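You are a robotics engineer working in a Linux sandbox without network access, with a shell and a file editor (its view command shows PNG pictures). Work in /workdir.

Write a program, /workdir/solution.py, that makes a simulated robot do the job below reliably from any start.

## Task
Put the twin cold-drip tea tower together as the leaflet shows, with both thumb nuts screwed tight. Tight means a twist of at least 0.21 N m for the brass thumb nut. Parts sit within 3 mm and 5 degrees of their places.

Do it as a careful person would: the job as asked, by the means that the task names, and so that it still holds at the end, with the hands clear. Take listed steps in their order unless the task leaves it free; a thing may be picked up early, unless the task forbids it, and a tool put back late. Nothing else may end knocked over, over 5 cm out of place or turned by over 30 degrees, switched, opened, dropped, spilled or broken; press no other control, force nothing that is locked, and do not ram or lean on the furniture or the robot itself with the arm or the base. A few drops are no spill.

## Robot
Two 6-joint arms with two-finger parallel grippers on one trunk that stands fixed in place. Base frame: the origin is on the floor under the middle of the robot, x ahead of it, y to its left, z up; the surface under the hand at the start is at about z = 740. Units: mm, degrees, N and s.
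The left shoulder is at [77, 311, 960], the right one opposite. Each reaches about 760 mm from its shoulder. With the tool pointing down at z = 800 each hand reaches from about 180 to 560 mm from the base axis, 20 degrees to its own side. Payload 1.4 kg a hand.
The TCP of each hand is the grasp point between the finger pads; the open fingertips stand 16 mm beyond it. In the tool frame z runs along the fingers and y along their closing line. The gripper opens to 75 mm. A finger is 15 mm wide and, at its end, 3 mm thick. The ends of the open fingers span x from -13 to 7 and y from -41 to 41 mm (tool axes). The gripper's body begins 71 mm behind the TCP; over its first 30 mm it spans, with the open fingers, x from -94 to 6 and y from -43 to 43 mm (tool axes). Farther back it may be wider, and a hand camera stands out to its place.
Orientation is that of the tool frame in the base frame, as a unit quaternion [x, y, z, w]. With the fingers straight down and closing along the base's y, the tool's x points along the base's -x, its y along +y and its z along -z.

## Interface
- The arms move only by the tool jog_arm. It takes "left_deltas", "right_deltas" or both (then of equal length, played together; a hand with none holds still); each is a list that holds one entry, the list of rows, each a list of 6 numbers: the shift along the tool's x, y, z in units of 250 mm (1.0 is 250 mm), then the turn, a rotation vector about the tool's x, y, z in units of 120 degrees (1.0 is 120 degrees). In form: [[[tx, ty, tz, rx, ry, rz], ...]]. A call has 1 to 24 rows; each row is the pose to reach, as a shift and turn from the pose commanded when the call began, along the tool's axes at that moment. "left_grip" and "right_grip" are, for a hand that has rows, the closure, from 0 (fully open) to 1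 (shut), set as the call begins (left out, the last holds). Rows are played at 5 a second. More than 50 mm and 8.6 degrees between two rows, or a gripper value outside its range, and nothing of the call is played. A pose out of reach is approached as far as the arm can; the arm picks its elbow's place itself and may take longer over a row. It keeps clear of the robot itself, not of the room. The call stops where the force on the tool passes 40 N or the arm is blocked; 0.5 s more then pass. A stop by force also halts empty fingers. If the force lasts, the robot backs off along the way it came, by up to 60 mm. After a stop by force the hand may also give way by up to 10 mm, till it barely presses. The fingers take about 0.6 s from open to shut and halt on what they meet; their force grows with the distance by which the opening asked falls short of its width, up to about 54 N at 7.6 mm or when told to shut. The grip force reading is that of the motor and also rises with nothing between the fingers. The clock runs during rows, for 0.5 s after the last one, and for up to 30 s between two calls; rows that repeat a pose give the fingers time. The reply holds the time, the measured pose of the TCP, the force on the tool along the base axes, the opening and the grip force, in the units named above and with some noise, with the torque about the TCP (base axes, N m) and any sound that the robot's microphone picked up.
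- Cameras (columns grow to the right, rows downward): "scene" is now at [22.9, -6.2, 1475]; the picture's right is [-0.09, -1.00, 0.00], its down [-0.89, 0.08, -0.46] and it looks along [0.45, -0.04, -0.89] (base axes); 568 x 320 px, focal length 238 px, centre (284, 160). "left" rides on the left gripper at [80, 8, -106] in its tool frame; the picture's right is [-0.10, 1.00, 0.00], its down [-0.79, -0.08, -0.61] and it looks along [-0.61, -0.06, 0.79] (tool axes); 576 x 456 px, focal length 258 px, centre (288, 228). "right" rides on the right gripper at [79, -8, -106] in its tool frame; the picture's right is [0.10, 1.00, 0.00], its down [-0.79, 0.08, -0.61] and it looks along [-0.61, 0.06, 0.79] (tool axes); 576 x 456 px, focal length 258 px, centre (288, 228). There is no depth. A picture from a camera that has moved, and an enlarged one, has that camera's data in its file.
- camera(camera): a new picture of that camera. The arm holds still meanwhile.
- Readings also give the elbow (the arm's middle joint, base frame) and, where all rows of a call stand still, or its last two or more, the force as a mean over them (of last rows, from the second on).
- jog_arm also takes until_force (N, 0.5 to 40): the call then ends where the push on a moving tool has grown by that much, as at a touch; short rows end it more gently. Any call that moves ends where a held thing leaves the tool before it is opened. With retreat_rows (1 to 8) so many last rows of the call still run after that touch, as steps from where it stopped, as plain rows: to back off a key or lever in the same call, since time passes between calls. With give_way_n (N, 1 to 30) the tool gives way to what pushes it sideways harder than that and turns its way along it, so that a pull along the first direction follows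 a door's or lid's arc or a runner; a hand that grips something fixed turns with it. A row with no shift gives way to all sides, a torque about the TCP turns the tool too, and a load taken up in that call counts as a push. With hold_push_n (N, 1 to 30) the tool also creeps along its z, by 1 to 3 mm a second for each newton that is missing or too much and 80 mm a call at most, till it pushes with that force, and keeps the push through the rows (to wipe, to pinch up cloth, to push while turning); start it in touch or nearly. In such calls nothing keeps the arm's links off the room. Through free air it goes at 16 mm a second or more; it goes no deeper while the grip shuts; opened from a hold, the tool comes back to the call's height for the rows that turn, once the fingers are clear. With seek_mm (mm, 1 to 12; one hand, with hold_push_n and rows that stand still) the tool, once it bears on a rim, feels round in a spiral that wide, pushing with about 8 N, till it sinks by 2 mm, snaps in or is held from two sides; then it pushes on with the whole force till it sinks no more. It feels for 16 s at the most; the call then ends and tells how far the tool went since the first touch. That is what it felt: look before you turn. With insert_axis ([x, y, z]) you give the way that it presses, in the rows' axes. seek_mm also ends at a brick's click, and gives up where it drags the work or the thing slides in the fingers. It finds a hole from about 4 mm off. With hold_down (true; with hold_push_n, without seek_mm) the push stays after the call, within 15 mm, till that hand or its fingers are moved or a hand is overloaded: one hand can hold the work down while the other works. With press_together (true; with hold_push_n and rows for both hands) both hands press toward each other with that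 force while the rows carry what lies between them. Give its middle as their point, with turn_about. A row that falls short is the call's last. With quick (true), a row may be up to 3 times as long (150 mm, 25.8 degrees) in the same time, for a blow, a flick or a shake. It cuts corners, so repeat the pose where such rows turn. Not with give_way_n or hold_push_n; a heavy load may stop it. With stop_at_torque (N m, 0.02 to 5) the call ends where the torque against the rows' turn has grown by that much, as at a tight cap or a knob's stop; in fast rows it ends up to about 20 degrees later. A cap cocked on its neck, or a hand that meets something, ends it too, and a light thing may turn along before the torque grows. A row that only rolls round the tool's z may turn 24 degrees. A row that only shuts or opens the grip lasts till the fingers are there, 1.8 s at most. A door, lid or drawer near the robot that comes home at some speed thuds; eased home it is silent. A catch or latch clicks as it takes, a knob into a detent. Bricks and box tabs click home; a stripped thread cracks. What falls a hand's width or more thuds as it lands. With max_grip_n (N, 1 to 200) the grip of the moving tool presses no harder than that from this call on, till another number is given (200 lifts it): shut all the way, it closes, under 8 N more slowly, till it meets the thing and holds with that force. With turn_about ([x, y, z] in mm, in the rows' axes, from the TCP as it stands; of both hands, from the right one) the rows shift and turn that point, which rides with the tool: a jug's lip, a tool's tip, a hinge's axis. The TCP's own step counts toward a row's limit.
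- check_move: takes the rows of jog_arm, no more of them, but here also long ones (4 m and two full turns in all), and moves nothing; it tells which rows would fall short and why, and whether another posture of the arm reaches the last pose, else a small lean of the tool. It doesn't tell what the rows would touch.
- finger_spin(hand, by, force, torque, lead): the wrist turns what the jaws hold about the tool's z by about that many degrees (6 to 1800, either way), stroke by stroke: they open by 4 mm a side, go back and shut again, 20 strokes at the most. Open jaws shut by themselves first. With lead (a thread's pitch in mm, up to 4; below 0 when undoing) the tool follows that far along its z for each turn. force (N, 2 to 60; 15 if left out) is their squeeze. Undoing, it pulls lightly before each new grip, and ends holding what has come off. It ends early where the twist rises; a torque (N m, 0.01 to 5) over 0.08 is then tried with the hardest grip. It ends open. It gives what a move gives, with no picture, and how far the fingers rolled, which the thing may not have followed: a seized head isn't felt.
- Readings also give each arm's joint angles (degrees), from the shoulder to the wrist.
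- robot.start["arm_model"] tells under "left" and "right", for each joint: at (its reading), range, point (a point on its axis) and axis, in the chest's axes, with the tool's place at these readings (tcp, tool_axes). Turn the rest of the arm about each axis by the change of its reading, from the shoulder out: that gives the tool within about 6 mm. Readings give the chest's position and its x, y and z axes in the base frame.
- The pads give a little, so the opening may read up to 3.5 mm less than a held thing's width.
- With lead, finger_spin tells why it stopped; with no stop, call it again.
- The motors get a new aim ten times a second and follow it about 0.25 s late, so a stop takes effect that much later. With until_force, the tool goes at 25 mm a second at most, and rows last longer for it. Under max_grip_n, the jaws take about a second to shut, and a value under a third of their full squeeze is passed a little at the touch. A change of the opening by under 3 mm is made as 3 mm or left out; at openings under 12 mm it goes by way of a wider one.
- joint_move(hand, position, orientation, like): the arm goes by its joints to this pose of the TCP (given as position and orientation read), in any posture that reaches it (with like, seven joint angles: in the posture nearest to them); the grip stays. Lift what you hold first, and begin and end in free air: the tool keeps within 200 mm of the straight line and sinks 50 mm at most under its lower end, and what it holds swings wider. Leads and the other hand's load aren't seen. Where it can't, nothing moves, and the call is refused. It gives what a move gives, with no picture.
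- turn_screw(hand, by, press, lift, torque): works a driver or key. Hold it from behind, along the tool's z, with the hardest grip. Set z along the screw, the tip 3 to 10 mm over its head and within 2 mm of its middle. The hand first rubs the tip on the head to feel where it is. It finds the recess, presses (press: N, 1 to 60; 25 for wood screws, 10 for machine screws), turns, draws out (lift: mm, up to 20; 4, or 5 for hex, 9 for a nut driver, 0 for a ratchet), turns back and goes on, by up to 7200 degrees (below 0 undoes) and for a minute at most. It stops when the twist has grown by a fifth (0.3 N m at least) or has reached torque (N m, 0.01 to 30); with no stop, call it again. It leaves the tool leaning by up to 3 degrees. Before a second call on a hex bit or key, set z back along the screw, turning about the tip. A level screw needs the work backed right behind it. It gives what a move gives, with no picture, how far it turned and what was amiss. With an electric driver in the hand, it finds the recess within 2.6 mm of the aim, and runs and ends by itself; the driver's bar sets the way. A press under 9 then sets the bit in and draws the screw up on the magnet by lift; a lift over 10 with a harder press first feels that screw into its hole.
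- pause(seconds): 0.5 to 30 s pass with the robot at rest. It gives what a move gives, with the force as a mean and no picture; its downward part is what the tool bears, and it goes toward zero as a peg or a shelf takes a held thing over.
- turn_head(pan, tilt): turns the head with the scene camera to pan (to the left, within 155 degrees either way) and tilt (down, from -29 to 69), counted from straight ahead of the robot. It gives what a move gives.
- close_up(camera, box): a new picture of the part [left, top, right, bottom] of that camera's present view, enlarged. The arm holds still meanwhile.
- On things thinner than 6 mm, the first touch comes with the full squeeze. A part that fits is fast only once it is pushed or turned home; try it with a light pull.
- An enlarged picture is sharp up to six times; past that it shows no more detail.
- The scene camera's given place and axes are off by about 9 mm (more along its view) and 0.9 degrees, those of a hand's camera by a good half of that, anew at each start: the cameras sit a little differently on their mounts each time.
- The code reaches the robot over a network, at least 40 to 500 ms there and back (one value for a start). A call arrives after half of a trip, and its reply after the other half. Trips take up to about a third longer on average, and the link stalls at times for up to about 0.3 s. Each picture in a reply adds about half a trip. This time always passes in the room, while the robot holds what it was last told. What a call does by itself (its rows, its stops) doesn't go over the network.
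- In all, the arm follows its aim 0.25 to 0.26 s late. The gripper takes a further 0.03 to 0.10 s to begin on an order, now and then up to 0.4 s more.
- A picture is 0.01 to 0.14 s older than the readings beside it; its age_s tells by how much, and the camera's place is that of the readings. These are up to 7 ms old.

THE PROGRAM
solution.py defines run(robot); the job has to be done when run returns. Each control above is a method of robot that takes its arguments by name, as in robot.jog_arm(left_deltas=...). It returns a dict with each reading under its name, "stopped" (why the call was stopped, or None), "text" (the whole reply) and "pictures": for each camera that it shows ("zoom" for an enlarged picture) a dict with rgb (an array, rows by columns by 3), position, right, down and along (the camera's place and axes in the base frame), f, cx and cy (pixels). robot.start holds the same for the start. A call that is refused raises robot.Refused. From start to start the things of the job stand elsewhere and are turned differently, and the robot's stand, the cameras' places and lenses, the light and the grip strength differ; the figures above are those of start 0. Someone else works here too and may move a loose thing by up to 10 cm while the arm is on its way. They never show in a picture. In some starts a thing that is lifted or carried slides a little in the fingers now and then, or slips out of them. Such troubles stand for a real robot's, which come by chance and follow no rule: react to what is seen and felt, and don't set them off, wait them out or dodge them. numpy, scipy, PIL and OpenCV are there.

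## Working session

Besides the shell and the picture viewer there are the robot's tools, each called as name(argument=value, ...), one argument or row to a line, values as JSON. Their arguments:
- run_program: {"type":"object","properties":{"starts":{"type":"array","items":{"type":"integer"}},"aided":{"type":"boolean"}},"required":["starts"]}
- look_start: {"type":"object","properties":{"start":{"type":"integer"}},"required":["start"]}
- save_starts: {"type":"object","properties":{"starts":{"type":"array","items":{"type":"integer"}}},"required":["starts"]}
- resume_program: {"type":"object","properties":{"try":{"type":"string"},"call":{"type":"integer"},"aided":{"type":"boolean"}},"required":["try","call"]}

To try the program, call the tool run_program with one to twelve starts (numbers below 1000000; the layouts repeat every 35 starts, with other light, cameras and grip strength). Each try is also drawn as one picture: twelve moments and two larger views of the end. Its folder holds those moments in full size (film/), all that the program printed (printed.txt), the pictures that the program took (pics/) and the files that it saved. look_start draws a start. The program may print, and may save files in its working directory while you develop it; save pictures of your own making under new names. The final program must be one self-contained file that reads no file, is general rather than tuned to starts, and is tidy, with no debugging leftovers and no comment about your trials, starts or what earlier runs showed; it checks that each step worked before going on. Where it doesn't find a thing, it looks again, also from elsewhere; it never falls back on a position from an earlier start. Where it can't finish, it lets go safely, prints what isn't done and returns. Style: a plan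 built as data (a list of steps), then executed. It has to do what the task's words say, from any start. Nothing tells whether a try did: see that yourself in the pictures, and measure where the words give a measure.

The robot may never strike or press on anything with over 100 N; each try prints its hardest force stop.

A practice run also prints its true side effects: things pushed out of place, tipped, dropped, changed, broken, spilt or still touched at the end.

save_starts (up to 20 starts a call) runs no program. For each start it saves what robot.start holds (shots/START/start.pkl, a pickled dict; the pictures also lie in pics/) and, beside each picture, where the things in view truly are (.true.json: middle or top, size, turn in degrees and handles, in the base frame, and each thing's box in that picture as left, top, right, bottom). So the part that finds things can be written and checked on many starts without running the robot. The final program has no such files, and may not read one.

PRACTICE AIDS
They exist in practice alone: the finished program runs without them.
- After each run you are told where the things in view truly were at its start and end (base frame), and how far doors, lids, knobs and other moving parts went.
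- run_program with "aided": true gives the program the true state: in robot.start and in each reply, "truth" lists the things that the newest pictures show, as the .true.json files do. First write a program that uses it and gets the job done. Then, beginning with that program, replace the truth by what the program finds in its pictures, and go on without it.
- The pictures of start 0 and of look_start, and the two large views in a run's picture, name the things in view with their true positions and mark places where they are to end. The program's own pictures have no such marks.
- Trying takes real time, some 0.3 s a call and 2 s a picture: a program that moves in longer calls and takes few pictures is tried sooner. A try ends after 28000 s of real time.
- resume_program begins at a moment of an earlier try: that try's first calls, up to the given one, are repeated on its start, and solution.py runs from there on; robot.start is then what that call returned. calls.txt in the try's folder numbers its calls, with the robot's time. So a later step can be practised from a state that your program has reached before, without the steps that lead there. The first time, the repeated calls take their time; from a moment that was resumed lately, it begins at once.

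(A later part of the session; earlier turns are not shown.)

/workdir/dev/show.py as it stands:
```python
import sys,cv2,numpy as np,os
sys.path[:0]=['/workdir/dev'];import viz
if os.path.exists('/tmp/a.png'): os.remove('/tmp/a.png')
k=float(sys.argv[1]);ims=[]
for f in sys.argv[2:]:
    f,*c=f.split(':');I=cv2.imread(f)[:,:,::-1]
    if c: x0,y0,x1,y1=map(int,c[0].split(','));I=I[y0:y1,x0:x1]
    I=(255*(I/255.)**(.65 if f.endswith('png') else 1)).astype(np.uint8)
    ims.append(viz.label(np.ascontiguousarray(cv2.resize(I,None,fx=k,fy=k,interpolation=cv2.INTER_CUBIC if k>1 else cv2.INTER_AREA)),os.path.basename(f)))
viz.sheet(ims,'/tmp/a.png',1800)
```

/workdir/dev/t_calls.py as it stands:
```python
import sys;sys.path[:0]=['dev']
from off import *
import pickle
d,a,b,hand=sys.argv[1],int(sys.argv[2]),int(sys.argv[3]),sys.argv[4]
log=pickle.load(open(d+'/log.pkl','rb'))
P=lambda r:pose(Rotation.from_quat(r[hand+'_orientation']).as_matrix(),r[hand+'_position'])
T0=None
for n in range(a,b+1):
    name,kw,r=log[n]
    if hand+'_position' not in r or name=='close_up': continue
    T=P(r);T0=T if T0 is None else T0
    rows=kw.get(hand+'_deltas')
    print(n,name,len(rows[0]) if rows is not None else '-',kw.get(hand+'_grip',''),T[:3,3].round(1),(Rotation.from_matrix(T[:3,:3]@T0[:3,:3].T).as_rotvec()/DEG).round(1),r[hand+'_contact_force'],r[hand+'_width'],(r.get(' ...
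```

```bash
cd /workdir; cat src/70_grasps.py
```

```text
# ---------------------------------------------------------------------------- choosing grasps

class Hold(NamedTuple):
    height: float     # of the grasp point on the part
    width: float      # of the part there
    depth: float      # how far beyond the TCP the grasp point lies on the fingers


class Manner(NamedTuple):
    """How a kind of part is handled."""
    holds: tuple      # best first
    lift: float       # how far the part is raised straight up from where it rests
    play: float       # how far off its lower end may be as it enters
    hover: float = 5  # how far over the mouth it is lined up


MANNERS = {
    "spacer": Manner((Hold(86, 24, 0), Hold(72, 24, 0), Hold(76, 24, 10)), 50, 1.2),
    "flask": Manner((Hold(40, 58, 3),), 40, 0.9),
    "shelf": Manner((Hold(9, 56, 6), Hold(14, 56, 6)), 40, 0.7, 9),
    "chamber": Manner((Hold(60, 46, 0), Hold(46, 46, 0)), 45, 1.5),
    "filter": Manner((Hold(61, 13, 5), Hold(60, 13, 13)), 40, 0.8),
    "nut": Manner((Hold(13.5, 30, 6), Hold(11, 30, 9)), 40, 0.6),
    "tank": Manner((Hold(76, 56, 0), Hold(58, 56, 0)), 45, 1.5),
    "lid": Manner((Hold(18.5, 57, 6),), 40, 0.9),
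    "needle": Manner((Hold(90.5, 18, 6), Hold(87, 18, 12)), 105, 1.0),
}
SHELF_HOLDS = (-121, -60, -30, 0, 30, 50, 65, 80, 90)
SWEEP = Shape().box((-95, 60), (-50, 50), (-170, 16))
REVERSIBLE = ("spacer", "nut", "shelf")
STANDOFF = 70.0
STROKE_STEP = 7.2     # degrees between the tool poses of a stroke around a nut


class Grasp(NamedTuple):
    merit: float
    ease: float
    hand: Hand
    hold: Hold
    source: np.ndarray    # the part's pose where it is taken
    pick: np.ndarray      # the tool's pose on the part there, in the part's frame
    back: np.ndarray      # the direction from which the hand comes
    target: np.ndarray    # the part's pose where it is left
    place: np.ndarray     # the tool's pose on the part there


def opening_for(hold):
    return min(FULL_WIDTH, hold.width + 20)


def leaning(hold, pitch):
    """The tool's pose on a part with the fingers closing across it, leaning by the pitch."""
    return shift(0, 0, hold.height) @ spin(1, np.pi - pitch * DEG) @ shift(0, 0, -hold.depth)


@functools.cache
def tool_poses(hand, kind, hold):
    """Rows of tool poses on a part, which differ within a row by a symmetry of the part, and the merit of each row."""
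    flat = kind == "shelf"
    xs, pitches = np.array(list(itertools.product(SHELF_HOLDS if flat else [0], range(-40, 65, 4) if flat else range(-170, 190, 10)))).T
    rows, skin = moved(leaning(hold, pitches), np.outer(xs, (1, 0, 0))), hand.body.skin(15)
    merits = -2 * MANNERS[kind].holds.index(hold) - 3 * (pitches < 0) - np.abs(pitches - 35) / 30 - 0.12 * np.abs(xs)
    free = clearance(apply(rows, skin), np.zeros(len(skin)), [Thing(SHAPES[kind], np.eye(4))], 30) > 6
    return spin(2, np.arange(0, 360, 180 if flat else 15) * DEG) @ rows[free, None], merits[free]


def ease(rig, hand, tools, stops, obstacles):
    """How comfortably the hand works around each tool pose; not above zero where it cannot.

    A stop is an offset from the poses, the opening there, and the least room that it needs."""
    score, stances = np.full(len(tools), 12.0), [hand.angles_for(moved(tools, offset)) for offset, _, _ in stops]
    for q in stances:
        score = np.min([score, leeway(q) - 2, spare_reach(q) / 3.5], 0)
    for q, (_, opening, least) in zip(stances, stops):
        alive = np.flatnonzero(score > 0)
        room = rig.room(hand, q[alive], opening, obstacles + rig.trestle, enough=14) - least
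        score[alive] = np.minimum(score[alive], room if least > 0 else np.where(room > 0, 12, room))
    return score


def ease_of_leaving(rig, hand, tools, opening, obstacles):
    """Ease of the free hand's way to or from the tool poses, along its fingers or from above, and that way."""
    ways = np.array([-tools[:, :3, 2], 0 * tools[:, :3, 2] + UP])
    scores = np.array([ease(rig, hand, tools, [(share * STANDOFF * way + 4 * UP, opening, 2) for share in (0.25, 0.6, 1)], obstacles)
                       for way in ways]) - [[0], [0.5]]
    return scores.max(0), ways[scores.argmax(0), np.arange(len(tools))]


def ease_of_visit(rig, hand, tools, rise, width, opening, obstacles):
    """Ease of taking or leaving a part at the tool poses and of carrying it over the rise, and the free hand's way."""
    stops = [(0 * UP, opening, -1), (7 * UP, opening, 2)] + [(z * UP, width, 2) for z in np.linspace(rise, 0, int(rise / 35) + 1, False)]
    score, ways = ease(rig, hand, tools, stops, obstacles), np.zeros((len(tools), 3))
    alive = np.flatnonzero(score > 0)
    if len(alive):
        leaving, ways[alive] = ease_of_leaving(rig, hand, tools[alive], opening, obstacles)
        score[alive] = np.minimum(score[alive], leaving)
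    return score, ways


class Site:
    """A pose at which a part is taken or left, with the ease of every hand's every hold there."""

    def __init__(self, rig, part, T, rise, taking=True, partners=()):
        """With partners, only the rows of tool poses that serve at one of those sites are tried."""
        self.kind, self.T, self.eases, self.ways = part.kind, T, {}, {}
        obstacles = [thing for thing in rig.things if thing is not part]
        for key in itertools.product(rig.hands, MANNERS[part.kind].holds):
            hand, hold = key
            tools = T @ tool_poses(hand, part.kind, hold)[0]
            failures = np.sum([(np.abs(tools - failed) < (0.3, 0.3, 0.3, 20)).all((-1, -2)) for failed in rig.barred], 0)
            tried = (np.abs(tools[..., 2, 1]) < 0.26) & (failures < 2)
            if partners:
                tried &= np.max([partner.eases[key].max(1) for partner in partners], 0)[:, None] > 0
            self.eases[key], self.ways[key] = np.zeros(tried.shape), np.zeros(tried.shape + (3,))
            if tried.any():
                opening = opening_for(hold) if taking else hold.width + 12
                eases, ways = ease_of_visit(rig, hand, tools[tried], rise, hold.width, opening, obstacles)
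                eyes = (moved(tools[tried], STANDOFF * ways) @ hand.mount)[:, :3, 3]
                blind = hidden(eyes, apply(T, hold.height * UP), planes_of(obstacles + [DECK])) & taking
                self.eases[key][tried], self.ways[key][tried] = np.where(blind, eases / 6, eases), ways

    def scope(self):
        """The sum of all eases."""
        return sum(np.maximum(eases, 0).sum() for eases in self.eases.values())


def best_grasp(rig, source, target):
    """The best way to take a part at one site and leave it at another, or None. A rig that has had to retry varies its choice."""
    found = []
    for (hand, hold), picks in source.eases.items():
        places, (holds, merits) = target.eases[hand, hold], tool_poses(hand, source.kind, hold)
        worst = np.minimum(picks[:, :, None], places[:, None])
        if worst.max() > 0:
            starts, ends = hand.angles_for(source.T @ holds)[:, :, None], hand.angles_for(target.T @ holds)[:, None]
            pairs = 2 * worst - 3 * np.maximum(5 - worst, 0) + 0.3 * (picks[:, :, None] + places[:, None]) + merits[:, None, None]
            pairs -= np.abs(starts - ends).max(-1) + 1.5 * np.abs(ends[..., 4] - np.pi / 2)
            pairs += rig.variety * rig.random.normal(size=(len(pairs), 1, pairs.shape[2]))
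            row, i, j = np.unravel_index(np.where(worst > 0, pairs, -np.inf).argmax(), pairs.shape)
            found.append(Grasp(pairs[row, i, j], worst[row, i, j], hand, hold, source.T, holds[row, i],
                               source.ways[hand, hold][row, i], target.T, holds[row, j]))
    return max(found, key=lambda grasp: grasp.merit, default=None)


def frames_of(part):
    """The poses by which a resting part may be reckoned: either end up if both are alike, and with y level if it lies."""
    frames = [part.T]
    if part.kind in REVERSIBLE:
        frames.append(part.T @ moved(spin(1, np.pi), 2 * part.shape.centre()))
        frames = [T for T in frames if T[2, 2] > -0.5]
    return [T if part.kind == "shelf" or standing(T) else T @ spin(2, np.arctan2(T[2, 1], T[2, 0])) for T in frames]


def free_places(rig, part, lying=False):
    """Poses in which a part can be left on bare table, the roomiest and handiest first."""
    poses = [T for T in resting_poses(part.kind, lying)[::5 if part.kind == "shelf" or lying else 1] if (abs(T[2, 2]) < 0.3) == lying]
    spots = np.array(list(itertools.product(range(220, 600, 25), range(-475, 500, 25), [0])), float)
    poses = moved(np.array(poses)[:, None], spots).reshape(-1, 4, 4)
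    poses[:, 2, 3] -= apply(poses, np.vstack(part.shape.corners))[..., 2].min(1) - TABLE
    skin = apply(poses, part.shape.skin(20))
    room = np.minimum(rig.map.bare_around(skin).min(1) + 12, clearance(skin, np.zeros(skin.shape[1]), [t for t in rig.things if t is not part], 70))
    merits = room - 0.15 * np.hypot(poses[:, 0, 3] - 390, np.abs(poses[:, 1, 3]) - 170)
    return poses[[k for k in np.argsort(-merits) if room[k] > 18]]


class Option(NamedTuple):
    merit: float
    ease: float
    part: Thing
    grasp: Grasp


def halts(rig, part, site, goal):
    """Options for moving a part to a handier place on the table. Those that leave the goal out of reach have no ease."""
    options = []
    for lying in [False] * (part.kind != "needle") + [True] * (part.kind == "needle" or part.kind in TOPPLES and not standing(site.T)):
        places = free_places(rig, part, lying)
        axes = places[:, :3, 0] * places[:, :1, 0] if part.kind == "shelf" else places[:, :3, 2]
        for T in places[distinct(np.c_[places[:, :3, 3], 350 * axes], 110, 45)]:
            halt = Site(rig, part, T, MANNERS[part.kind].lift, True, [site, goal])
            legs = best_grasp(rig, site, halt), best_grasp(rig, halt, goal)
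            if all(legs):
                options.append(Option(min(leg.merit for leg in legs) - 6, min(leg.ease for leg in legs), part, legs[0]))
                if options[-1].ease > 6 or sum(option.ease > 0 for option in options) > 7:
                    return options
            elif legs[0] and legs[0].ease > 2 and np.linalg.norm(T[:3, 3] - site.T[:3, 3]) > 60:
                options.append(Option(legs[0].merit - 100 - 0.1 * np.hypot(T[0, 3] - 400, T[1, 3]), 0, part, legs[0]))
    return options


def plan_transfer(rig, parts, seat, rise):
    """The best option for taking one of the parts to the seat, or else to a handier place on the table, or None."""
    sites = [(part, Site(rig, part, T, MANNERS[part.kind].lift)) for part in parts for T in frames_of(part)]
    grasps = [(part, best_grasp(rig, site, Site(rig, part, seat, rise, False, [site]))) for part, site in sites]
    options = [Option(grasp.merit, grasp.ease, part, grasp) for part, grasp in grasps if grasp]
    for part, site in sorted(sites, key=lambda entry: -entry[1].scope()):
        if site.scope() and all(option.ease <= (6 if part.kind == "shelf" else 3.5) for option in options):
            options += halts(rig, part, site, Site(rig, part, seat, rise, False))
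    return max(options, key=lambda option: option.merit, default=None)


def hook_poses(out):
    """Tool poses that put the shut fingertips into a hole at the origin, and how steeply each would ride out of it in a pull."""
    swing, lean, roll = np.array(list(itertools.product(range(-90, 91, 30), range(0, 41, 8), range(0, 360, 20)))).T * DEG
    tools = spin(2, swing) @ spin(1, np.pi + lean) @ spin(2, roll) @ shift(3, 0, -9)
    tips = apply(tools, np.vstack([finger_shape(side).skin(2) for side in SIDES]))
    fitting = (np.hypot(tips[..., 0], tips[..., 1]) * (tips[..., 2] < 0)).max(1) < 11
    return tools[fitting], (out @ tools[fitting, :3, :3] @ [(0, -0.5), (0, 0), (-1, -0.87)]).max(1)


def plan_drag(rig, shelf):
    """A hand, its pose in a hole of a shelf, its way there, the pull that draws the shelf out, and the slide that the shelf makes."""
    others, out = [thing for thing in rig.things if thing is not shelf], unit(shelf.T[:3, 1] * (1, 1, 0) * shelf.T[0, 1])
    (hooks, ramps), skin, found = hook_poses(out), shelf.shape.skin(15), []
    for hand, arm, length in itertools.product(rig.hands, np.outer(SIDES, SEAT_X * shelf.T[:3, 0]), (32, 46, 60)):
        tools, pull, pivot = moved(hooks, shelf.centre() + arm + 6 * UP), length * out, shelf.centre() - 2 * arm
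        turns = np.linspace(0.3, 1, 3) * np.arctan2(np.cross(arm, pull - 5 * out)[2], 3 * SEAT_X ** 2)
        slides = shift(*pivot) @ spin(2, turns) @ shift(*-pivot)
        if clearance(apply(slides @ shelf.T, skin), np.zeros(len(skin)), others, 20).min() > 4:
            eases, ways = ease_of_leaving(rig, hand, tools, 0, rig.things)
            eases = np.minimum(eases, ease(rig, hand, tools, [(0 * UP, 0, 0), (6 * UP, 0, 3), (pull / 2, 0, 0), (pull + 30 * UP, 0, 3)], others))
            merits = eases - 12 * np.maximum(ramps, 0.2) + 0.15 * length - 0.3 * arm[0] + rig.variety * rig.random.normal(size=len(eases))
            found += [(merits[k], hand, tools[k], ways[k], pull, slides[-1]) for k in np.flatnonzero(eases > 0)]
            NOTE("drag", hand.name, arm, length, int((eases > 0).sum()), len(eases), *[v[np.where(eases > 0, merits, -99).argmax()] for v in (eases, ramps, merits)])
    if not found:
        raise Trouble("no hand can take the shelf or draw it out")
    return max(found, key=lambda entry: entry[0])[1:]


def best_push(rig, part, through, push):
    """A hand, the pose of its shut fingers behind a part, its way there and the move that makes a push through a point, or None."""
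    swing, lean, roll = np.array(list(itertools.product(range(0, 360, 30), range(0, 61, 15), range(0, 360, 30)))).T * DEG
    turns = spin(2, swing) @ spin(1, np.pi + lean) @ spin(2, roll - swing) @ shift(1.5, 0, -15)
    others, skin, way, found = [t for t in rig.things if t is not part], apply(part.T, part.shape.skin(4)), unit(push), []
    for hand, level in itertools.product(rig.hands, (0.45, 0.75)):
        tip = np.r_[through[:2], TABLE + level * min(skin[:, 2].max() - TABLE, 56)]
        met = (skin[:, 2] > tip[2] - 3) & (np.abs((skin - tip) @ np.cross(UP, way)) < 10)
        tools, move = moved(turns, tip + (((skin[met] - tip) @ way).min(initial=0) - 12) * way), push + 8 * way
        eases = np.minimum(ease(rig, hand, tools, [(0 * UP, 0, 2)], rig.things),
                           ease(rig, hand, tools, [(move / 2, 0, 2), (move, 0, 2), (move + 25 * UP, 0, 2)], others))
        good = eases > 0
        if good.any():
            leaving, ways = ease_of_leaving(rig, hand, tools[good], 0, rig.things)
            merits = np.minimum(eases[good], leaving) - 3 * lean[good] - 5 * level + 0.3 * rig.variety * rig.random.normal(size=len(ways))
            found += [(merits[k], hand, tools[good][k], ways[k], move) for k in np.flatnonzero(leaving > 0)]
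    return max(found, key=lambda entry: entry[0])[1:] if found else None


def plan_nudge(rig, part):
    """Like plan_drag, for a push along or across a part after which it can be taken. A push along its side turns it."""
    others, skin, T = [t for t in rig.things if t is not part], part.shape.skin(12), frames_of(part)[0]
    across = unit(T[:3, 1] * (1, 1, 0))
    along, (length, width) = np.cross(UP, across), np.ptp(apply(T, skin) @ np.transpose([np.cross(UP, across), across]), axis=0)
    pushes = [(part.centre(), side * size * way, 0) for way in (across, along) for side in SIDES for size in (35, 90, 150)]
    pushes += [(part.centre() + 0.38 * (flank * width * across - side * length * along), side * 35 * along, side * flank * 45 * DEG)
               for side, flank in itertools.product(SIDES, SIDES)]
    found, shares = [], np.linspace(0, 1, 8)
    for through, push, turn in pushes:
        slides = pose(at=through + np.outer(shares, push)) @ spin(2, shares * turn) @ shift(*-through)
        points = apply(slides @ T, skin)
        rooms = clearance(points, np.zeros(len(skin)), others, 20)
        if rooms.min() > min(rooms[0], 5) - 6 and rig.map.inside(points).min() > 40:
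            scope = Site(rig, part, slides[-1] @ T, MANNERS[part.kind].lift).scope()
            plan = scope > 0 and best_push(rig, part, through, push)
            NOTE("nudge", push, turn, float(scope), bool(plan))
            if plan:
                found.append((np.log(min(scope, 200)) - np.linalg.norm(push) / 100 + 0.1 * rig.variety * rig.random.normal(), *plan, slides[-1]))
    if not found:
        raise Trouble(f"no hand can take the {part.kind} or push it clear")
    return max(found, key=lambda entry: entry[0])[1:]


def plan_stroke(rig, nut, opening):
    """The hand and the tool poses of the longest clockwise stroke around a nut, and the way to its first pose."""
    obstacles, found = [thing for thing in rig.things if thing is not nut], []
    for hand, pitch in itertools.product(rig.hands, range(30, 100, 10)):
        tools = rig.base.T @ nut.seat @ spin(2, np.arange(0, -360, -STROKE_STEP) * DEG) @ leaning(MANNERS["nut"].holds[0], pitch)
        eases, q = ease(rig, hand, tools, [(0 * UP, opening, 0), (8 * UP, opening, 2)], obstacles), hand.angles_for(tools)
        good = (eases > 3) & (np.abs(q - np.roll(q, 1, 0)).max(1) < 15 * DEG)
        if good.any():
            leaving, ways = ease_of_leaving(rig, hand, moved(tools, 6 * UP), opening, obstacles)
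            onward = (np.arange(len(tools))[:, None] + np.arange(20)) % len(tools)
            runs = np.cumprod(good[onward], 1) * (leaving > 1)[:, None]
            merits = (runs * (1.4 + 0.03 * eases[onward])).sum(1) - abs(pitch - 50) / 12 + rig.variety * rig.random.normal()
            first = merits.argmax()
            found.append((merits[first], hand, tools[onward[first][runs[first] > 0]], ways[first]))
    found = [entry for entry in found if len(entry[2]) > 4]
    if not found:
        raise Trouble("no hand can turn the nut")
    return max(found, key=lambda entry: entry[0])[1:]
```

```bash
cd /workdir; R=runs/039_start361; ls $R/v | tail -22; python3 dev/show.py 1 $R/v/0627_confirm.jpg $R/v/0644_map.jpg $R/v/0647_search.jpg $R/v/0698_end.jpg; grep -n "" $R/out.txt | tail -70 | cut -c1-200
```

```text
0644_map.jpg
0644_map.pkl
0647_search.jpg
0647_search.pkl
0655_map.jpg
0655_map.pkl
0661_map.jpg
0661_map.pkl
0667_map.jpg
0667_map.pkl
0673_map.jpg
0673_map.pkl
0679_map.jpg
0679_map.pkl
0685_map.jpg
0685_map.pkl
0691_map.jpg
0691_map.pkl
0697_map.jpg
0697_map.pkl
0698_end.jpg
0698_end.pkl
783:  #667 nudge [34.95 1.84 -0] -0.79 0.00 False
784:  #667 nudge [34.95 1.84 -0] 0.79 0.00 False
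785:fit part: nut at 112 mm along, 254 mm up: no hand can take the nut or push it clear
786:  #673 tower 2 0.85 774 [-0.13 -0.02 0 0 0 0.09]
787:  #673 nudge [-1.84 34.95 -0] 0 0.00 False
788:  #673 nudge [-4.73 89.88 -0] 0 0.00 False
789:  #673 nudge [-7.89 149.79 -0] 0 0.00 False
790:  #673 nudge [1.84 -34.95 0] 0 0.00 False
791:  #673 nudge [4.73 -89.88 0] 0 6.20 False
792:  #673 nudge [7.89 -149.79 0] 0 48.28 False
793:  #673 nudge [34.95 1.84 -0] 0 0.00 False
794:  #673 nudge [89.88 4.73 -0] 0 0.00 False
795:  #673 nudge [149.79 7.89 -0] 0 0.00 False
796:  #673 nudge [34.95 1.84 -0] -0.79 0.00 False
797:  #673 nudge [34.95 1.84 -0] 0.79 0.00 False
798:fit part: nut at 112 mm along, 254 mm up: no hand can take the nut or push it clear
799:  #679 tower 2 0.85 774 [-0.09 -0.01 0 0 0 0.11]
800:  #679 nudge [-1.84 34.95 -0] 0 0.00 False
801:  #679 nudge [-4.73 89.88 -0] 0 0.00 False
802:  #679 nudge [-7.89 149.79 -0] 0 0.00 False
803:  #679 nudge [1.84 -34.95 0] 0 0.00 False
804:  #679 nudge [4.73 -89.88 0] 0 6.20 False
805:  #679 nudge [7.89 -149.79 0] 0 48.28 False
806:  #679 nudge [34.95 1.84 -0] 0 0.00 False
807:  #679 nudge [89.88 4.73 -0] 0 0.00 False
808:  #679 nudge [149.79 7.89 -0] 0 0.00 False
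809:  #679 nudge [34.95 1.84 -0] -0.79 0.00 False
810:  #679 nudge [34.95 1.84 -0] 0.79 0.00 False
811:fit part: nut at 112 mm along, 254 mm up: no hand can take the nut or push it clear
812:  #685 tower 2 0.85 775 [-0.27 -0.21 0 0 0 0.02]
813:  #685 nudge [-1.84 34.95 -0] 0 0.00 False
814:  #685 nudge [-4.73 89.88 -0] 0 0.00 False
815:  #685 nudge [-7.89 149.79 -0] 0 0.00 False
816:  #685 nudge [1.84 -34.95 0] 0 0.00 False
817:  #685 nudge [4.73 -89.88 0] 0 6.20 False
818:  #685 nudge [7.89 -149.79 0] 0 48.28 False
819:  #685 nudge [34.95 1.84 -0] 0 0.00 False
820:  #685 nudge [89.88 4.73 -0] 0 0.00 False
821:  #685 nudge [149.79 7.89 -0] 0 0.00 False
822:  #685 nudge [34.95 1.84 -0] -0.79 0.00 False
823:  #685 nudge [34.95 1.84 -0] 0.79 0.00 False
824:fit part: nut at 112 mm along, 254 mm up: no hand can take the nut or push it clear
825:  #691 tower 2 0.85 774 [-0.15 -0.05 0 0 0 0.12]
826:  #691 nudge [-1.84 34.95 -0] 0 0.00 False
827:  #691 nudge [-4.73 89.88 -0] 0 0.00 False
828:  #691 nudge [-7.89 149.79 -0] 0 0.00 False
829:  #691 nudge [1.84 -34.95 0] 0 0.00 False
830:  #691 nudge [4.73 -89.88 0] 0 6.20 False
831:  #691 nudge [7.89 -149.79 0] 0 48.28 False
832:  #691 nudge [34.95 1.84 -0] 0 0.00 False
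833:  #691 nudge [89.88 4.73 -0] 0 0.00 False
834:  #691 nudge [149.79 7.89 -0] 0 0.00 False
835:  #691 nudge [34.95 1.84 -0] -0.79 0.00 False
836:  #691 nudge [34.95 1.84 -0] 0.79 0.00 False
837:fit part: nut at 112 mm along, 254 mm up: no hand can take the nut or push it clear
838:  #697 tower 2 0.85 774 [-0.13 0 0 0 0 0.11]
839:  #697 nudge [-1.84 34.95 -0] 0 0.00 False
840:  #697 nudge [-4.73 89.88 -0] 0 0.00 False
841:  #697 nudge [-7.89 149.79 -0] 0 0.00 False
842:  #697 nudge [1.84 -34.95 0] 0 0.00 False
843:  #697 nudge [4.73 -89.88 0] 0 6.20 False
844:  #697 nudge [7.89 -149.79 0] 0 48.28 False
845:  #697 nudge [34.95 1.84 -0] 0 0.00 False
846:  #697 nudge [89.88 4.73 -0] 0 0.00 False
847:  #697 nudge [149.79 7.89 -0] 0 0.00 False
848:  #697 nudge [34.95 1.84 -0] -0.79 0.00 False
849:  #697 nudge [34.95 1.84 -0] 0.79 0.00 False
850:fit part: nut at 112 mm along, 254 mm up: no hand can take the nut or push it clear
851:GAVE UP
852:END [#698 t1112 real1357 cpu134 270MB]
```

View /tmp/a.png

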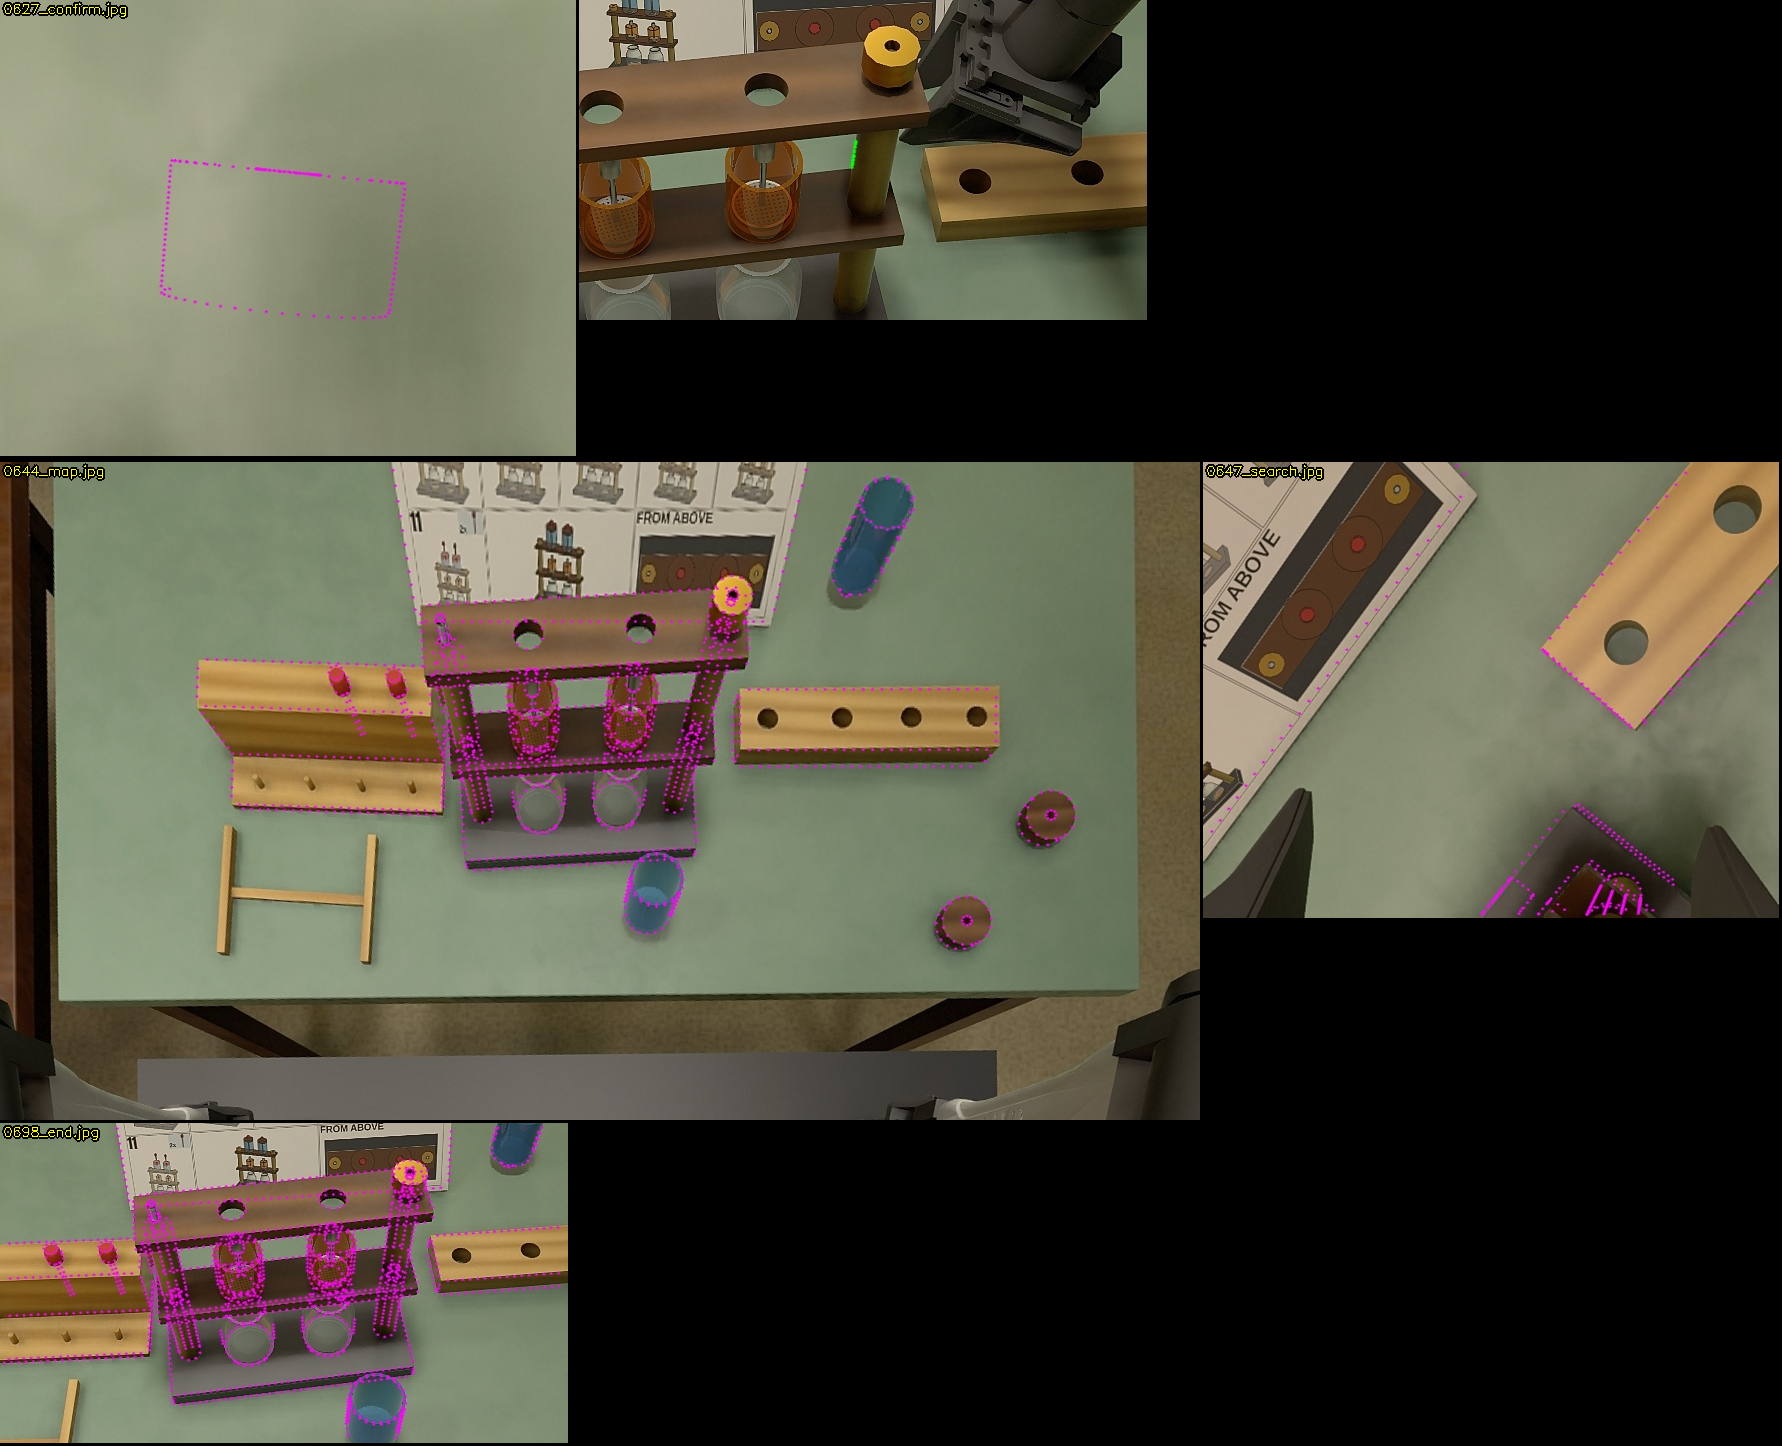

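```bash
cd /workdir; R=runs/039_start361; grep -n -A42 "#613" $R/out.txt | grep -v "nudge" | cut -c1-200 | head -70; cat src/65_calibration.py | sed -n '/def take_stock/,$p'
```

```text
712:  #613 tower 2 0.86 653 [-0.06 -0.18 0 0 0 0.08]
713-   STOP 614 jog_arm stopped in row 7 (left hand): the held thing left the tool; the commanded pose is now the measured one
714-   TEXT 614 ['heard: thud', 'stopped in row 7 (left hand): the held thing left the tool; the commanded pose is now the measured one']
715-fit part: nut at 112 mm along, 254 mm up: stopped in row 7 (left hand): the held thing left the tool; the commanded pose is now the measured one
716-  #624 tower 2 0.85 775 [-0.32 -0.2 0 0 0 0.01]
717-  #624 found nut [606.95 -154.27 754.7] 89.87 [0.99 0.82 14] 1.45
718-  #624 grasp right 7.49 4.04 [608.89 -146.51 754.69] [13.5 30 6] 70.00 [5.64 -0 15.55] [465.98 98.51 993.5]
719-  #627    locate nut 3 [0.24 1] [140 20]
720-  #627    locate nut 12 [0.23 1] [151 20]
721-  #627 confirm nu:0.24/140 | nu:1.00/20
722-fit part: nut at 112 mm along, 254 mm up: the nut is not where it was
723-  #634 tower 2 0.85 775 [-0.11 -0.06 0 0 0 0.02]
724-  #634 found nut [606.94 -154.27 754.7] 89.86 [0.99 0.81 14] 1.24
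725-  #634 grasp right 10.60 4.03 [608.88 -146.51 754.68] [13.5 30 6] 70.00 [5.64 -0 15.55] [465.98 98.51 993.5]
726-  #637    locate nut 3 [0.24 1] [145 20]
727-  #637    locate nut 12 [0.23 1] [155 20]
728-  #637 confirm nu:0.24/145 | nu:1.00/20
729-fit part: nut at 112 mm along, 254 mm up: the nut is not where it was
730-  #644 tower 2 0.85 774 [-0.15 -0.06 0 0 0 0.04]
731-  #644 lead nut [606.76 -154.26 754.66] 90.01 [0.99 0.81 14] 1.03
732-  #644 lead nut [593 133 754.7] 90.00 [0.71 0.63 12] 0.96
733-  #644 searching {'nut': 1} [606.94 -154.27 769.7]
734-  #647 found nut [521.42 -77.71 777.21] 86.81 [0.78 0.63 46] 1.59
746-fit part: nut at 112 mm along, 254 mm up: no hand can take the nut or push it clear
747-  #655 tower 2 0.84 774 [-0.38 -0.23 0 0 0 0.08]
def take_stock(rig, hints=()):
    """Checks all that is known from above, and looks for what is lacking, from close by if need be."""
    for hand in rig.hands:
        rig.travel(hand, PARKED)
    view, caddy = overhead(rig), caddy_of(rig)
    rig.map = TableMap(rig, view)
    if not follow_tower(rig, view):
        raise Trouble("the tower is not to be seen")
    for thing in [thing for thing in rig.loose() if not in_caddy(caddy, thing)]:
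        fit = Fit(rig, {thing: 1.5})
        sighting = fit.spot(view, thing, least=0.5)
        if not sighting.used and sighting.count > 25:
            NOTE("gone", thing.kind, thing.centre(), sighting.quality, sighting.count)
            load = [t for t in rig.loose() if thing is caddy and in_caddy(caddy, t)]
            if thing is caddy:
                rig.caddy_load = [(t.kind, *apply(inverse(caddy.T), t.T[:3, 3])) for t in load]
            rig.things = [t for t in rig.things if t not in load + [thing]]
    gather(rig, view, hints=hints)
    rig.map.look_past(thing for thing in rig.loose() if thing.kind not in BULKY and not in_caddy(caddy_of(rig), thing))
    rig.fences = [UNSURVEYED]
    try:
        leads, rig.leads = rig.leads + [(kind, apply(T, SHAPES[kind].centre())) for kind, T in hints], []
        searches = [({kind}, around(place + 15 * UP, 25)) for kind, place in leads[:8]]
        for kinds, points in searches + [(set(STOCK) - {"leaflet", "rack"}, patch) for patch in patches_to_search(rig)]:
            if kinds & set(lacking(rig)):
                NOTE("searching", str(lacking(rig)), points.mean(0))
                for view in look_closely(rig, points, 150):
                    gather(rig, view, points.mean(0)[:2, None] + (-200, 200), hints)
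        rig.lost |= set(lacking(rig))
        for hand in rig.hands:
            rig.travel(hand, PARKED)
    finally:
        rig.fences = []


def trestle_under(things):
    """The low frame on which the shelves lie at first, as far as it is beneath them."""
    return [Thing(TRESTLE, moved(t.T, (TABLE - t.T[2, 3]) * UP)) for t in things if t.kind == "shelf" and t.T[2, 3] > TABLE + 5]


def survey(rig, _):
    """Parks the arms high above whatever stands on the table, calibrates them, and finds all things."""
    rig.things, rig.base, rig.map, rig.leads, rig.caddy_load = [], None, None, [], CADDY_PLACES
    for hand in rig.hands:
        if np.abs(hand.aim - PARKED).max() > 5 * DEG:
            lifted = np.maximum(hand.q - np.array([0, 22, 0, 0, 0, 0]) * DEG, LIMITS[0])
            rig.swing(hand, [lifted, np.r_[min(lifted[0], -35 * DEG), lifted[1:]], PARKED], FULL_WIDTH)
    rig.turn_head(-5 + rig.variety * rig.random.normal(), 59)
    view = overhead(rig)
    find(rig, view, "leaflet", 1, calibrated=False)
    for base in find(rig, view, "base", 1, calibrated=False):
        base.T, rig.fences = base.T @ spin(2, np.pi * (base.T[0, 0] > 0)), [UNSURVEYED]
        try:
            calibrate(rig, base, view)
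        except Trouble:
            for hand in rig.hands:
                rig.travel(hand, PARKED, margin=45)
            raise
        rig.things, rig.base, base.seat = [base], base, np.eye(4)
        take_stock(rig)
        rig.trestle = trestle_under(rig.things)
        return
    raise Trouble("the base is not to be seen")
```

```bash
cd /workdir; sed -n '1,/def take_stock/p' src/65_calibration.py; R=runs/039_start361; python3 dev/t_calls.py $R 606 615 left 2>&1 | tail -20 | cut -c1-220; ls $R $R/film
```

```text
# ---------------------------------------------------------------------------- taking stock

UNSURVEYED = Thing(Shape().box(*FIELD, (TABLE, TABLE + 100)), np.eye(4))
TRESTLE = Shape().box((-90, 90), (-52, 52), (0, 11))


def viewpoints(rig, hand, target, distances, margin, count=2500):
    """Postures with room around them from which a hand's camera has the target just above the fingers."""
    forward = unit(rig.random.normal(size=(count, 3)))
    forward[:, 2] = -np.abs(forward[:, 2])
    right = unit(np.cross(forward, rig.random.normal(size=(count, 3))))
    places = target - forward * rig.random.uniform(*distances, (count, 1))
    cameras = pose(np.stack([right, np.cross(forward, right), forward], -1), places) @ spin(0, -12 * DEG)
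    q = hand.angles_for(cameras @ inverse(hand.mount @ hand.eye_error))
    q = q[leeway(q) > 6]
    return q[rig.room(hand, q, hand.width, rig.obstacles(hand), hand.load(), margin) >= margin - 0.1]


def tour(q, count, start):
    """Some of the postures that differ most from each other, in a short order."""
    chosen = [q[np.linalg.norm(q - q.mean(0), axis=1).argmax()]]
    while len(chosen) < count:
        chosen.append(q[np.linalg.norm((q[:, None] - chosen) / q.std(0) ** 0.5, axis=2).min(1).argmax()])
    for _ in range(count):
        start = chosen.pop(np.abs(chosen - start).max(1).argmin())
        yield start


def swings_about(base, angles):
    """The steps that raise or lower a camera about the base, whose pose is given in the camera's frame."""
    pivot = shift(*apply(base, SLAB * UP))
    return pivot @ spin(0, angles) @ inverse(pivot)


def refit_head(fit, sighting):
    """Fits the head's view of the base anew from several elevations and keeps the best; the flat slab allows more than one."""
    before, error, outcomes = fit.x, fit.pose(fit.head), []
    for swing in swings_about(inverse(fit.pose(sighting.camera)) @ fit.pose(sighting.node), np.linspace(-1.2, 1.2, 7) * DEG):
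        fit.x, fit.cache = before.copy(), {}
        fit.x[fit.head.columns] = np.linalg.solve(fit.head.basis, twist_of(error @ swing))
        for _ in range(5):
            fit.measure(sighting, 2)
            fit.solve(1)
        outcomes.append((sighting.quality, fit.x))
        NOTE("head", sighting.quality * 100, twist_of(inverse(error) @ fit.pose(fit.head))[3] / DEG)
    fit.x, fit.cache = max(outcomes, key=lambda outcome: outcome[0])[1], {}


def calibrate(rig, base, overview):
    """Finds the errors of the joints and of the three cameras from many views of the tower's base."""
    fit = Fit(rig, {base: 25}, calibrated=False)
    rough = fit.spot(overview, base)
    for hand in rig.hands:
        postures = viewpoints(rig, hand, apply(base.T, (0, 0, 90)), (240, 450), 50, 9000)
        if len(postures) < 12:
            raise Trouble(f"the {hand.name} hand cannot look at the base")
        seen = 0
        for q in tour(postures, 9, hand.aim):
            rig.travel(hand, q, margin=45)
            view = rig.look(hand, base.corners(), 45)
            seen += fit.spot(view, base, least=0.45).used
            view.forget()
        rig.travel(hand, PARKED, margin=45)
        if seen < 6:
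            raise Trouble(f"the {hand.name} hand's camera could not be calibrated")
    sharp = fit.spot(rig.look(None, base.corners()), base, least=0.5)
    if not sharp.used:
        raise Trouble("the base has not stayed in its place")
    fit.sightings = [sighting for sighting in fit.sightings if sighting is not rough]
    refit_head(fit, sharp)
    fit.polish(2)
    TRACE(fit, "calibration")
    fit.adopt()
    fit.commit()
    rig.head_swing = twist_of(swings_about(inverse(rig.eye(None)) @ base.T, 0.35 * DEG))


def tower_corners(rig):
    return np.vstack([thing.corners() for thing in rig.tower()])


def follow_tower(rig, view):
    """Checks in a view from the head that the tower has not moved, and finds it again if it has."""
    outcomes = []
    for reach in (2, 12, 50, 50):
        fit = Fit(rig, {rig.base: reach})
        fit.random = rig.random
        sighting = fit.spot_tower(view, least=0.45)
        NOTE("tower", reach, sighting.quality, sighting.count, twist_of(inverse(rig.base.T) @ fit.pose(fit.anchor(rig.base))))
        outcomes.append((sighting.quality - 0.05 * (reach > 2), fit, sighting.used))
        if sighting.quality > 0.62 or reach == 2 and sighting.count < 150:
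            break
    _, fit, seen = max(outcomes, key=lambda outcome: outcome[0])
    ends = [(side * ROD_X, 0, 0) for side in SIDES]
    if np.abs(apply(fit.pose(fit.anchor(rig.base)), ends) - apply(rig.base.T, ends)).max() > 2:
        fit.commit()
    return seen or len(outcomes) == 1


def lacking(rig):
    kinds = [thing.kind for thing in rig.things]
    return {kind: count - kinds.count(kind) for kind, count in STOCK.items() if kinds.count(kind) < count}


def forget(rig, part):
    """Gives a part up as lost; it may now lie anyhow."""
    rig.things.remove(part)
    rig.leads.append((part.kind, part.centre()))
    rig.lost.add(part.kind)


def caddy_of(rig):
    return next((thing for thing in rig.things if thing.kind == "caddy"), None)


def in_caddy(caddy, thing):
    return caddy is not None and any(kind == thing.kind and np.linalg.norm(apply(caddy.T, at) - thing.T[:3, 3]) < 12 for kind, *at in CADDY_PLACES)


def gather(rig, view, region=FIELD, hints=()):
    """Adds those of the lacking things that a view shows: on the table, in the caddy or at a hinted pose."""
    region = np.clip(region, rig.map.extent[:, :1], rig.map.extent[:, 1:])
    for kind in STOCK:
        caddy = caddy_of(rig)
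        guesses = [(k, caddy.T @ shift(*at)) for k, *at in CADDY_PLACES if caddy] + list(hints)
        for thing in [Thing(SHAPES[k], T, k) for k, T in guesses if k == kind]:
            if kind in lacking(rig) and not overlaps(thing, [t for t in rig.things if t.kind == kind]):
                fit = Fit(rig, {thing: 3})
                sighting = fit.spot(view, thing, least=0.68)
                fit.commit()
                if sighting.used and sighting.count > 25 and standing(thing.T):
                    rig.things.append(thing)
                    NOTE("guessed", kind, thing.centre(), sighting.quality, sighting.count)
        while kind in lacking(rig) and find(rig, view, kind, lacking(rig)[kind], region):
            if kind == "caddy":
                rig.things += [Thing(SHAPES[k], caddy_of(rig).T @ shift(*at), k) for k, *at in rig.caddy_load]


def patches_to_search(rig):
    """Patches of points all over the table, first those of which the head saw least."""
    patches = []
    for x, y in itertools.product((230, 440, 650), (-480, -240, 0, 240, 480)):
        patch = np.array(list(itertools.product(np.arange(x - 80, x + 110, 20), np.arange(y - 120, y + 130, 20), [TABLE + 15])), float)
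        unseen = rig.map.unseen(patch, rig.things)
        urgency = unseen.mean() - 0.0016 * np.hypot(x - 230, (y + 350) / 3) + 0.03 * rig.random.normal()
        patches.append((urgency, np.vstack([patch[unseen], patch[::3]])))
    return [patch for _, patch in sorted(patches, key=lambda entry: -entry[0])]


def around(point, distance):
    return point + distance * np.vstack([np.eye(3), -np.eye(3)])


def look_closely(rig, points, half_width, steepness=0.4):
    """A view from a free hand that shows as many of the points as can be, in a list that is empty if neither can look."""
    target = (points.min(0) + points.max(0)) / 2
    for hand in sorted(rig.hands, key=lambda h: -h.side * target[1]):
        q = viewpoints(rig, hand, target, (2 * half_width + 60, 2 * half_width + 160), 35)[:120]
        if len(q) and not hand.held:
            eyes = (hand.true_frames(q)[:, 6] @ hand.mount)[:, :3, 3]
            things = planes_of(t for t in rig.things + [DECK] if np.linalg.norm(t.centre() - target) > 30)
            merits = [steepness * unit(eye - target)[2] - hidden(points, eye, things).mean() for eye in eyes]
            rig.travel(rig.other(hand), PARKED)
            rig.travel(hand, q[np.argmax(merits + 0.04 * rig.random.normal(size=len(q)))], FULL_WIDTH)
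            return [rig.look(hand, around(target, half_width))]
    return []


def take_stock(rig, hints=()):
608 jog_arm 4  [522.6 309.8 865.6] [0. 0. 0.] [-0.3, 1.4, 2.4] 50.2 
609 jog_arm 9  [535.2 305.2 858. ] [-0.3  0.4  0.1] [-1.2, -0.4, 1.2] 50.2 
610 jog_arm 6  [554.7 298.7 849.6] [-0.4  0.2  0.1] [-1.5, 0.7, -0.1] 50.2 
611 jog_arm 1 1.0 [555.3 298.6 849.7] [-0.4  0.4 -0. ] [-0.4, 0.5, -0.2] 28.4 
612 jog_arm 6  [549.8 297.6 877.2] [-0.6  2.4  0.1] [0.1, 0.3, -1.4] 28.1 
614 jog_arm 24  [ 574.7  155.7 1072.4] [ 15.5 -29.7 -22. ] [0.1, 1.0, 0.5] 0.0 stopped in row 7 (left hand): the held thing left 
615 jog_arm 1 1.0 [ 574.7  155.6 1072.5] [ 15.4 -29.7 -21.9] [-0.1, 0.4, -0.3] 0.0 
runs/039_start361:
calls.txt
ck_0060.pkl
ck_0081.pkl
ck_0126.pkl
ck_0165.pkl
ck_0199.pkl
ck_0249.pkl
ck_0308.pkl
ck_0338.pkl
ck_0367.pkl
ck_0411.pkl
ck_0449.pkl
ck_0486.pkl
ck_0521.pkl
ck_0553.pkl
ck_0603.pkl
film
film.png
log.pkl
out.txt
pics
printed.txt
solution.py
truth.txt
v

runs/039_start361/film:
00_0s.png
01_35s.png
02_79s.png
03_135s.png
04_198s.png
05_283s.png
06_356s.png
07_491s.png
08_684s.png
09_846s.png
10_989s.png
11_1142s.png
```

```bash
cd /workdir; R=runs/039_start361; grep -n "^64[5-8]" $R/calls.txt | cut -c1-200; ls $R/pics | tail -48 | head -8; python3 dev/show.py 3 $R/v/0647_search.jpg:200,300,576,456 ; cat src/30_fitting.py | sed -n 1,120p
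```

```text
645:645 1101.0 s jog_arm
646:646 1102.9 s jog_arm
647:647 1103.0 s close_up
648:648 1109.7 s jog_arm
729_zoom.json
729_zoom.png
730_zoom.json
730_zoom.png
731_zoom.json
731_zoom.png
732_zoom.json
732_zoom.png


# ---------------------------------------------------------------------------- fitting outlines to pictures

GRAZING = 6.0         # mm; an edge that this much shift of the eye would hide cannot be told from the one before it


class View:
    """A picture with its lens, and the solids of the robot that hide things in it."""

    def __init__(self, rgb, f, centre, blockers=np.zeros((0, FACES, 4))):
        self.rgb, self.f, self.centre, self.blockers = rgb, f, np.array(centre) - 0.5, blockers
        self.size = np.array(rgb.shape[1::-1])
        self.forget()
        self.grain = max(0.35, np.median(np.linalg.norm(np.diff(self.smooth()[::3], axis=1), axis=2)))

    def forget(self):
        self._smooth, self._lines = None, {}

    def smooth(self):
        if self._smooth is None:
            self._smooth = cv2.GaussianBlur(self.rgb.astype(np.float32), (0, 0), 0.6)
        return self._smooth

    def line_field(self, blur):
        """Direction of the edge at each pixel as a doubled angle, with a length that tends to 1 on clear edges."""
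        if 0 not in self._lines:
            image = cv2.GaussianBlur(self.smooth(), (0, 0), 0.6)
            gx, gy = (cv2.Sobel(image, -1, *d, scale=1 / 8) for d in ((1, 0), (0, 1)))
            xx, yy, xy = (np.einsum("ijk,ijk->ij", a, b) for a, b in ((gx, gx), (gy, gy), (gx, gy)))
            self._lines[0] = np.dstack([xx - yy, 2 * xy]) / (xx + yy + np.float32(1.2 * self.grain) ** 2)[..., None]
        if blur not in self._lines:
            self._lines[blur] = cv2.GaussianBlur(self._lines[0], (0, 0), blur) * np.float32(np.hypot(1, blur / 1.5))
        return self._lines[blur]

    def project(self, local):
        return local[..., :2] / np.maximum(local[..., 2:], 1) * self.f + self.centre

    def inside(self, pixels, border=3):
        return ((pixels >= border) & (pixels <= self.size - 1 - border)).all(-1)

    def visible(self, camera, local, solids):
        """Which points, given in the camera's frame, are in the picture with nothing before them."""
        keep = self.inside(self.project(local)) & (local[:, 2] > 18)
        keep[keep] = ~hidden(local[keep], np.zeros(3), np.vstack([solids @ camera, self.blockers]))
        return keep

    def outline(self, camera, shape, T, others, spacing=5):
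        """The visible points of a shape's edges, their normals in the picture, their edge numbers, and pixels per mm."""
        relative = inverse(camera) @ T
        scale = self.f / np.linalg.norm(apply(relative, shape.centre()))
        eye = inverse(relative)[:3, 3]
        points, tangents, edges = shape.contour(eye, spacing / scale)
        local = apply(relative, points)
        along = self.project(apply(relative, points + 0.1 * tangents)) - self.project(local)
        keep = np.linalg.norm(along, axis=1) * np.abs(local[:, 2]) > 0.015 * self.f
        for side in SIDES:
            keep[keep] = ~hidden(points[keep], eye + side * GRAZING * UP, grown(shape.planes, -shape.see_through))
        keep[keep] = self.visible(camera, local[keep], grown(others, -0.6))
        return points[keep], unit(along[keep])[:, ::-1] * (1, -1), edges[keep], scale

    def covered(self):
        """Which pixels show the robot."""
        grid = np.stack(np.meshgrid(*(np.arange(3, n, 6) for n in self.size)), -1)
        rays = np.dstack([(grid - self.centre) / self.f, np.ones(grid.shape[:2])])
        coarse = hidden(2000 * rays.reshape(-1, 3), np.zeros(3), self.blockers).reshape(grid.shape[:2])
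        return cv2.resize(coarse.astype(np.uint8), tuple(self.size), interpolation=cv2.INTER_NEAREST) > 0

    def tints(self):
        """Logarithms of red and of blue over green at each pixel."""
        logs = np.log(self.smooth() + 4)
        return logs[..., ::2] - logs[..., 1:2]

    def pick(self, image, pixels):
        """Values of an image of the picture's size at the pixels."""
        x = np.clip(pixels[..., 0] + 0.5, 0, self.size[0] - 1).astype(np.int32)
        y = np.clip(pixels[..., 1] + 0.5, 0, self.size[1] - 1).astype(np.int32)
        return np.take(image.reshape(-1, *image.shape[2:]), y * self.size[0] + x, axis=0)

    def match(self, pixels, normals, blur=0):
        """How well edges run through the pixels; the last axes are samples and coordinates."""
        doubled = np.c_[normals[:, 0] ** 2 - normals[:, 1] ** 2, 2 * normals[:, 0] * normals[:, 1]].astype(np.float32)
        found = self.pick(self.line_field(blur), pixels)
        return found.reshape(*found.shape[:-2], -1) @ doubled.ravel() / len(normals)

    def edge_offsets(self, pixels, normals, reach):
        """Distance along each normal to the nearest clear edge, and how clear that edge is (0 to 1)."""
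        steps = np.arange(-np.ceil(reach) - 1.5, np.ceil(reach) + 1.6, 0.5)
        along = np.c_[-normals[:, 1], normals[:, 0]]
        grid = pixels[:, None] + steps[:, None] * normals[:, None]
        colours = sum(cv2.remap(self.smooth(), (grid + k * along[:, None]).astype(np.float32), None,
                                cv2.INTER_LINEAR, borderMode=cv2.BORDER_REPLICATE) for k in (-2, -1, 0, 1, 2)) / 5
        slope = np.linalg.norm(colours[:, 3:] - colours[:, :-3], axis=2) / 1.5
        slope = (slope[:, 1:] + slope[:, :-1]) / 2
        steps = steps[2:-2]
        left, middle, right = slope[:, :-2], slope[:, 1:-1], slope[:, 2:]
        clear = middle ** 2 / (middle ** 2 + (2 * self.grain) ** 2)
        merit = np.where((middle >= left) & (middle > right),
                         clear * middle ** 0.3 * np.exp(-0.5 * (steps[1:-1] / (0.6 * reach)) ** 2), 0)
        best = np.arange(len(pixels)), merit.argmax(1)
        bend = np.minimum(left[best] - 2 * middle[best] + right[best], -1e-6)
        offsets = steps[1:-1][best[1]] + np.clip(0.25 * (left[best] - right[best]) / bend, -0.25, 0.25)
        return offsets, np.where(merit[best] > 0, clear[best], 0)


class Node:
    """A pose: its parent's, then a fixed step, then a twist made of the unknowns in columns."""

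    def __init__(self, parent, step, columns=None, basis=None):
        self.parent, self.step, self.columns, self.basis = parent, step, columns, basis


def under(parent, node):
    """The same chain of steps and unknowns, hung from another node."""
    return parent if node is None else Node(under(parent, node.parent), node.step, node.columns, node.basis)


class Sighting:
    """One shape in one picture, and what its edges say about the pose between them."""
```

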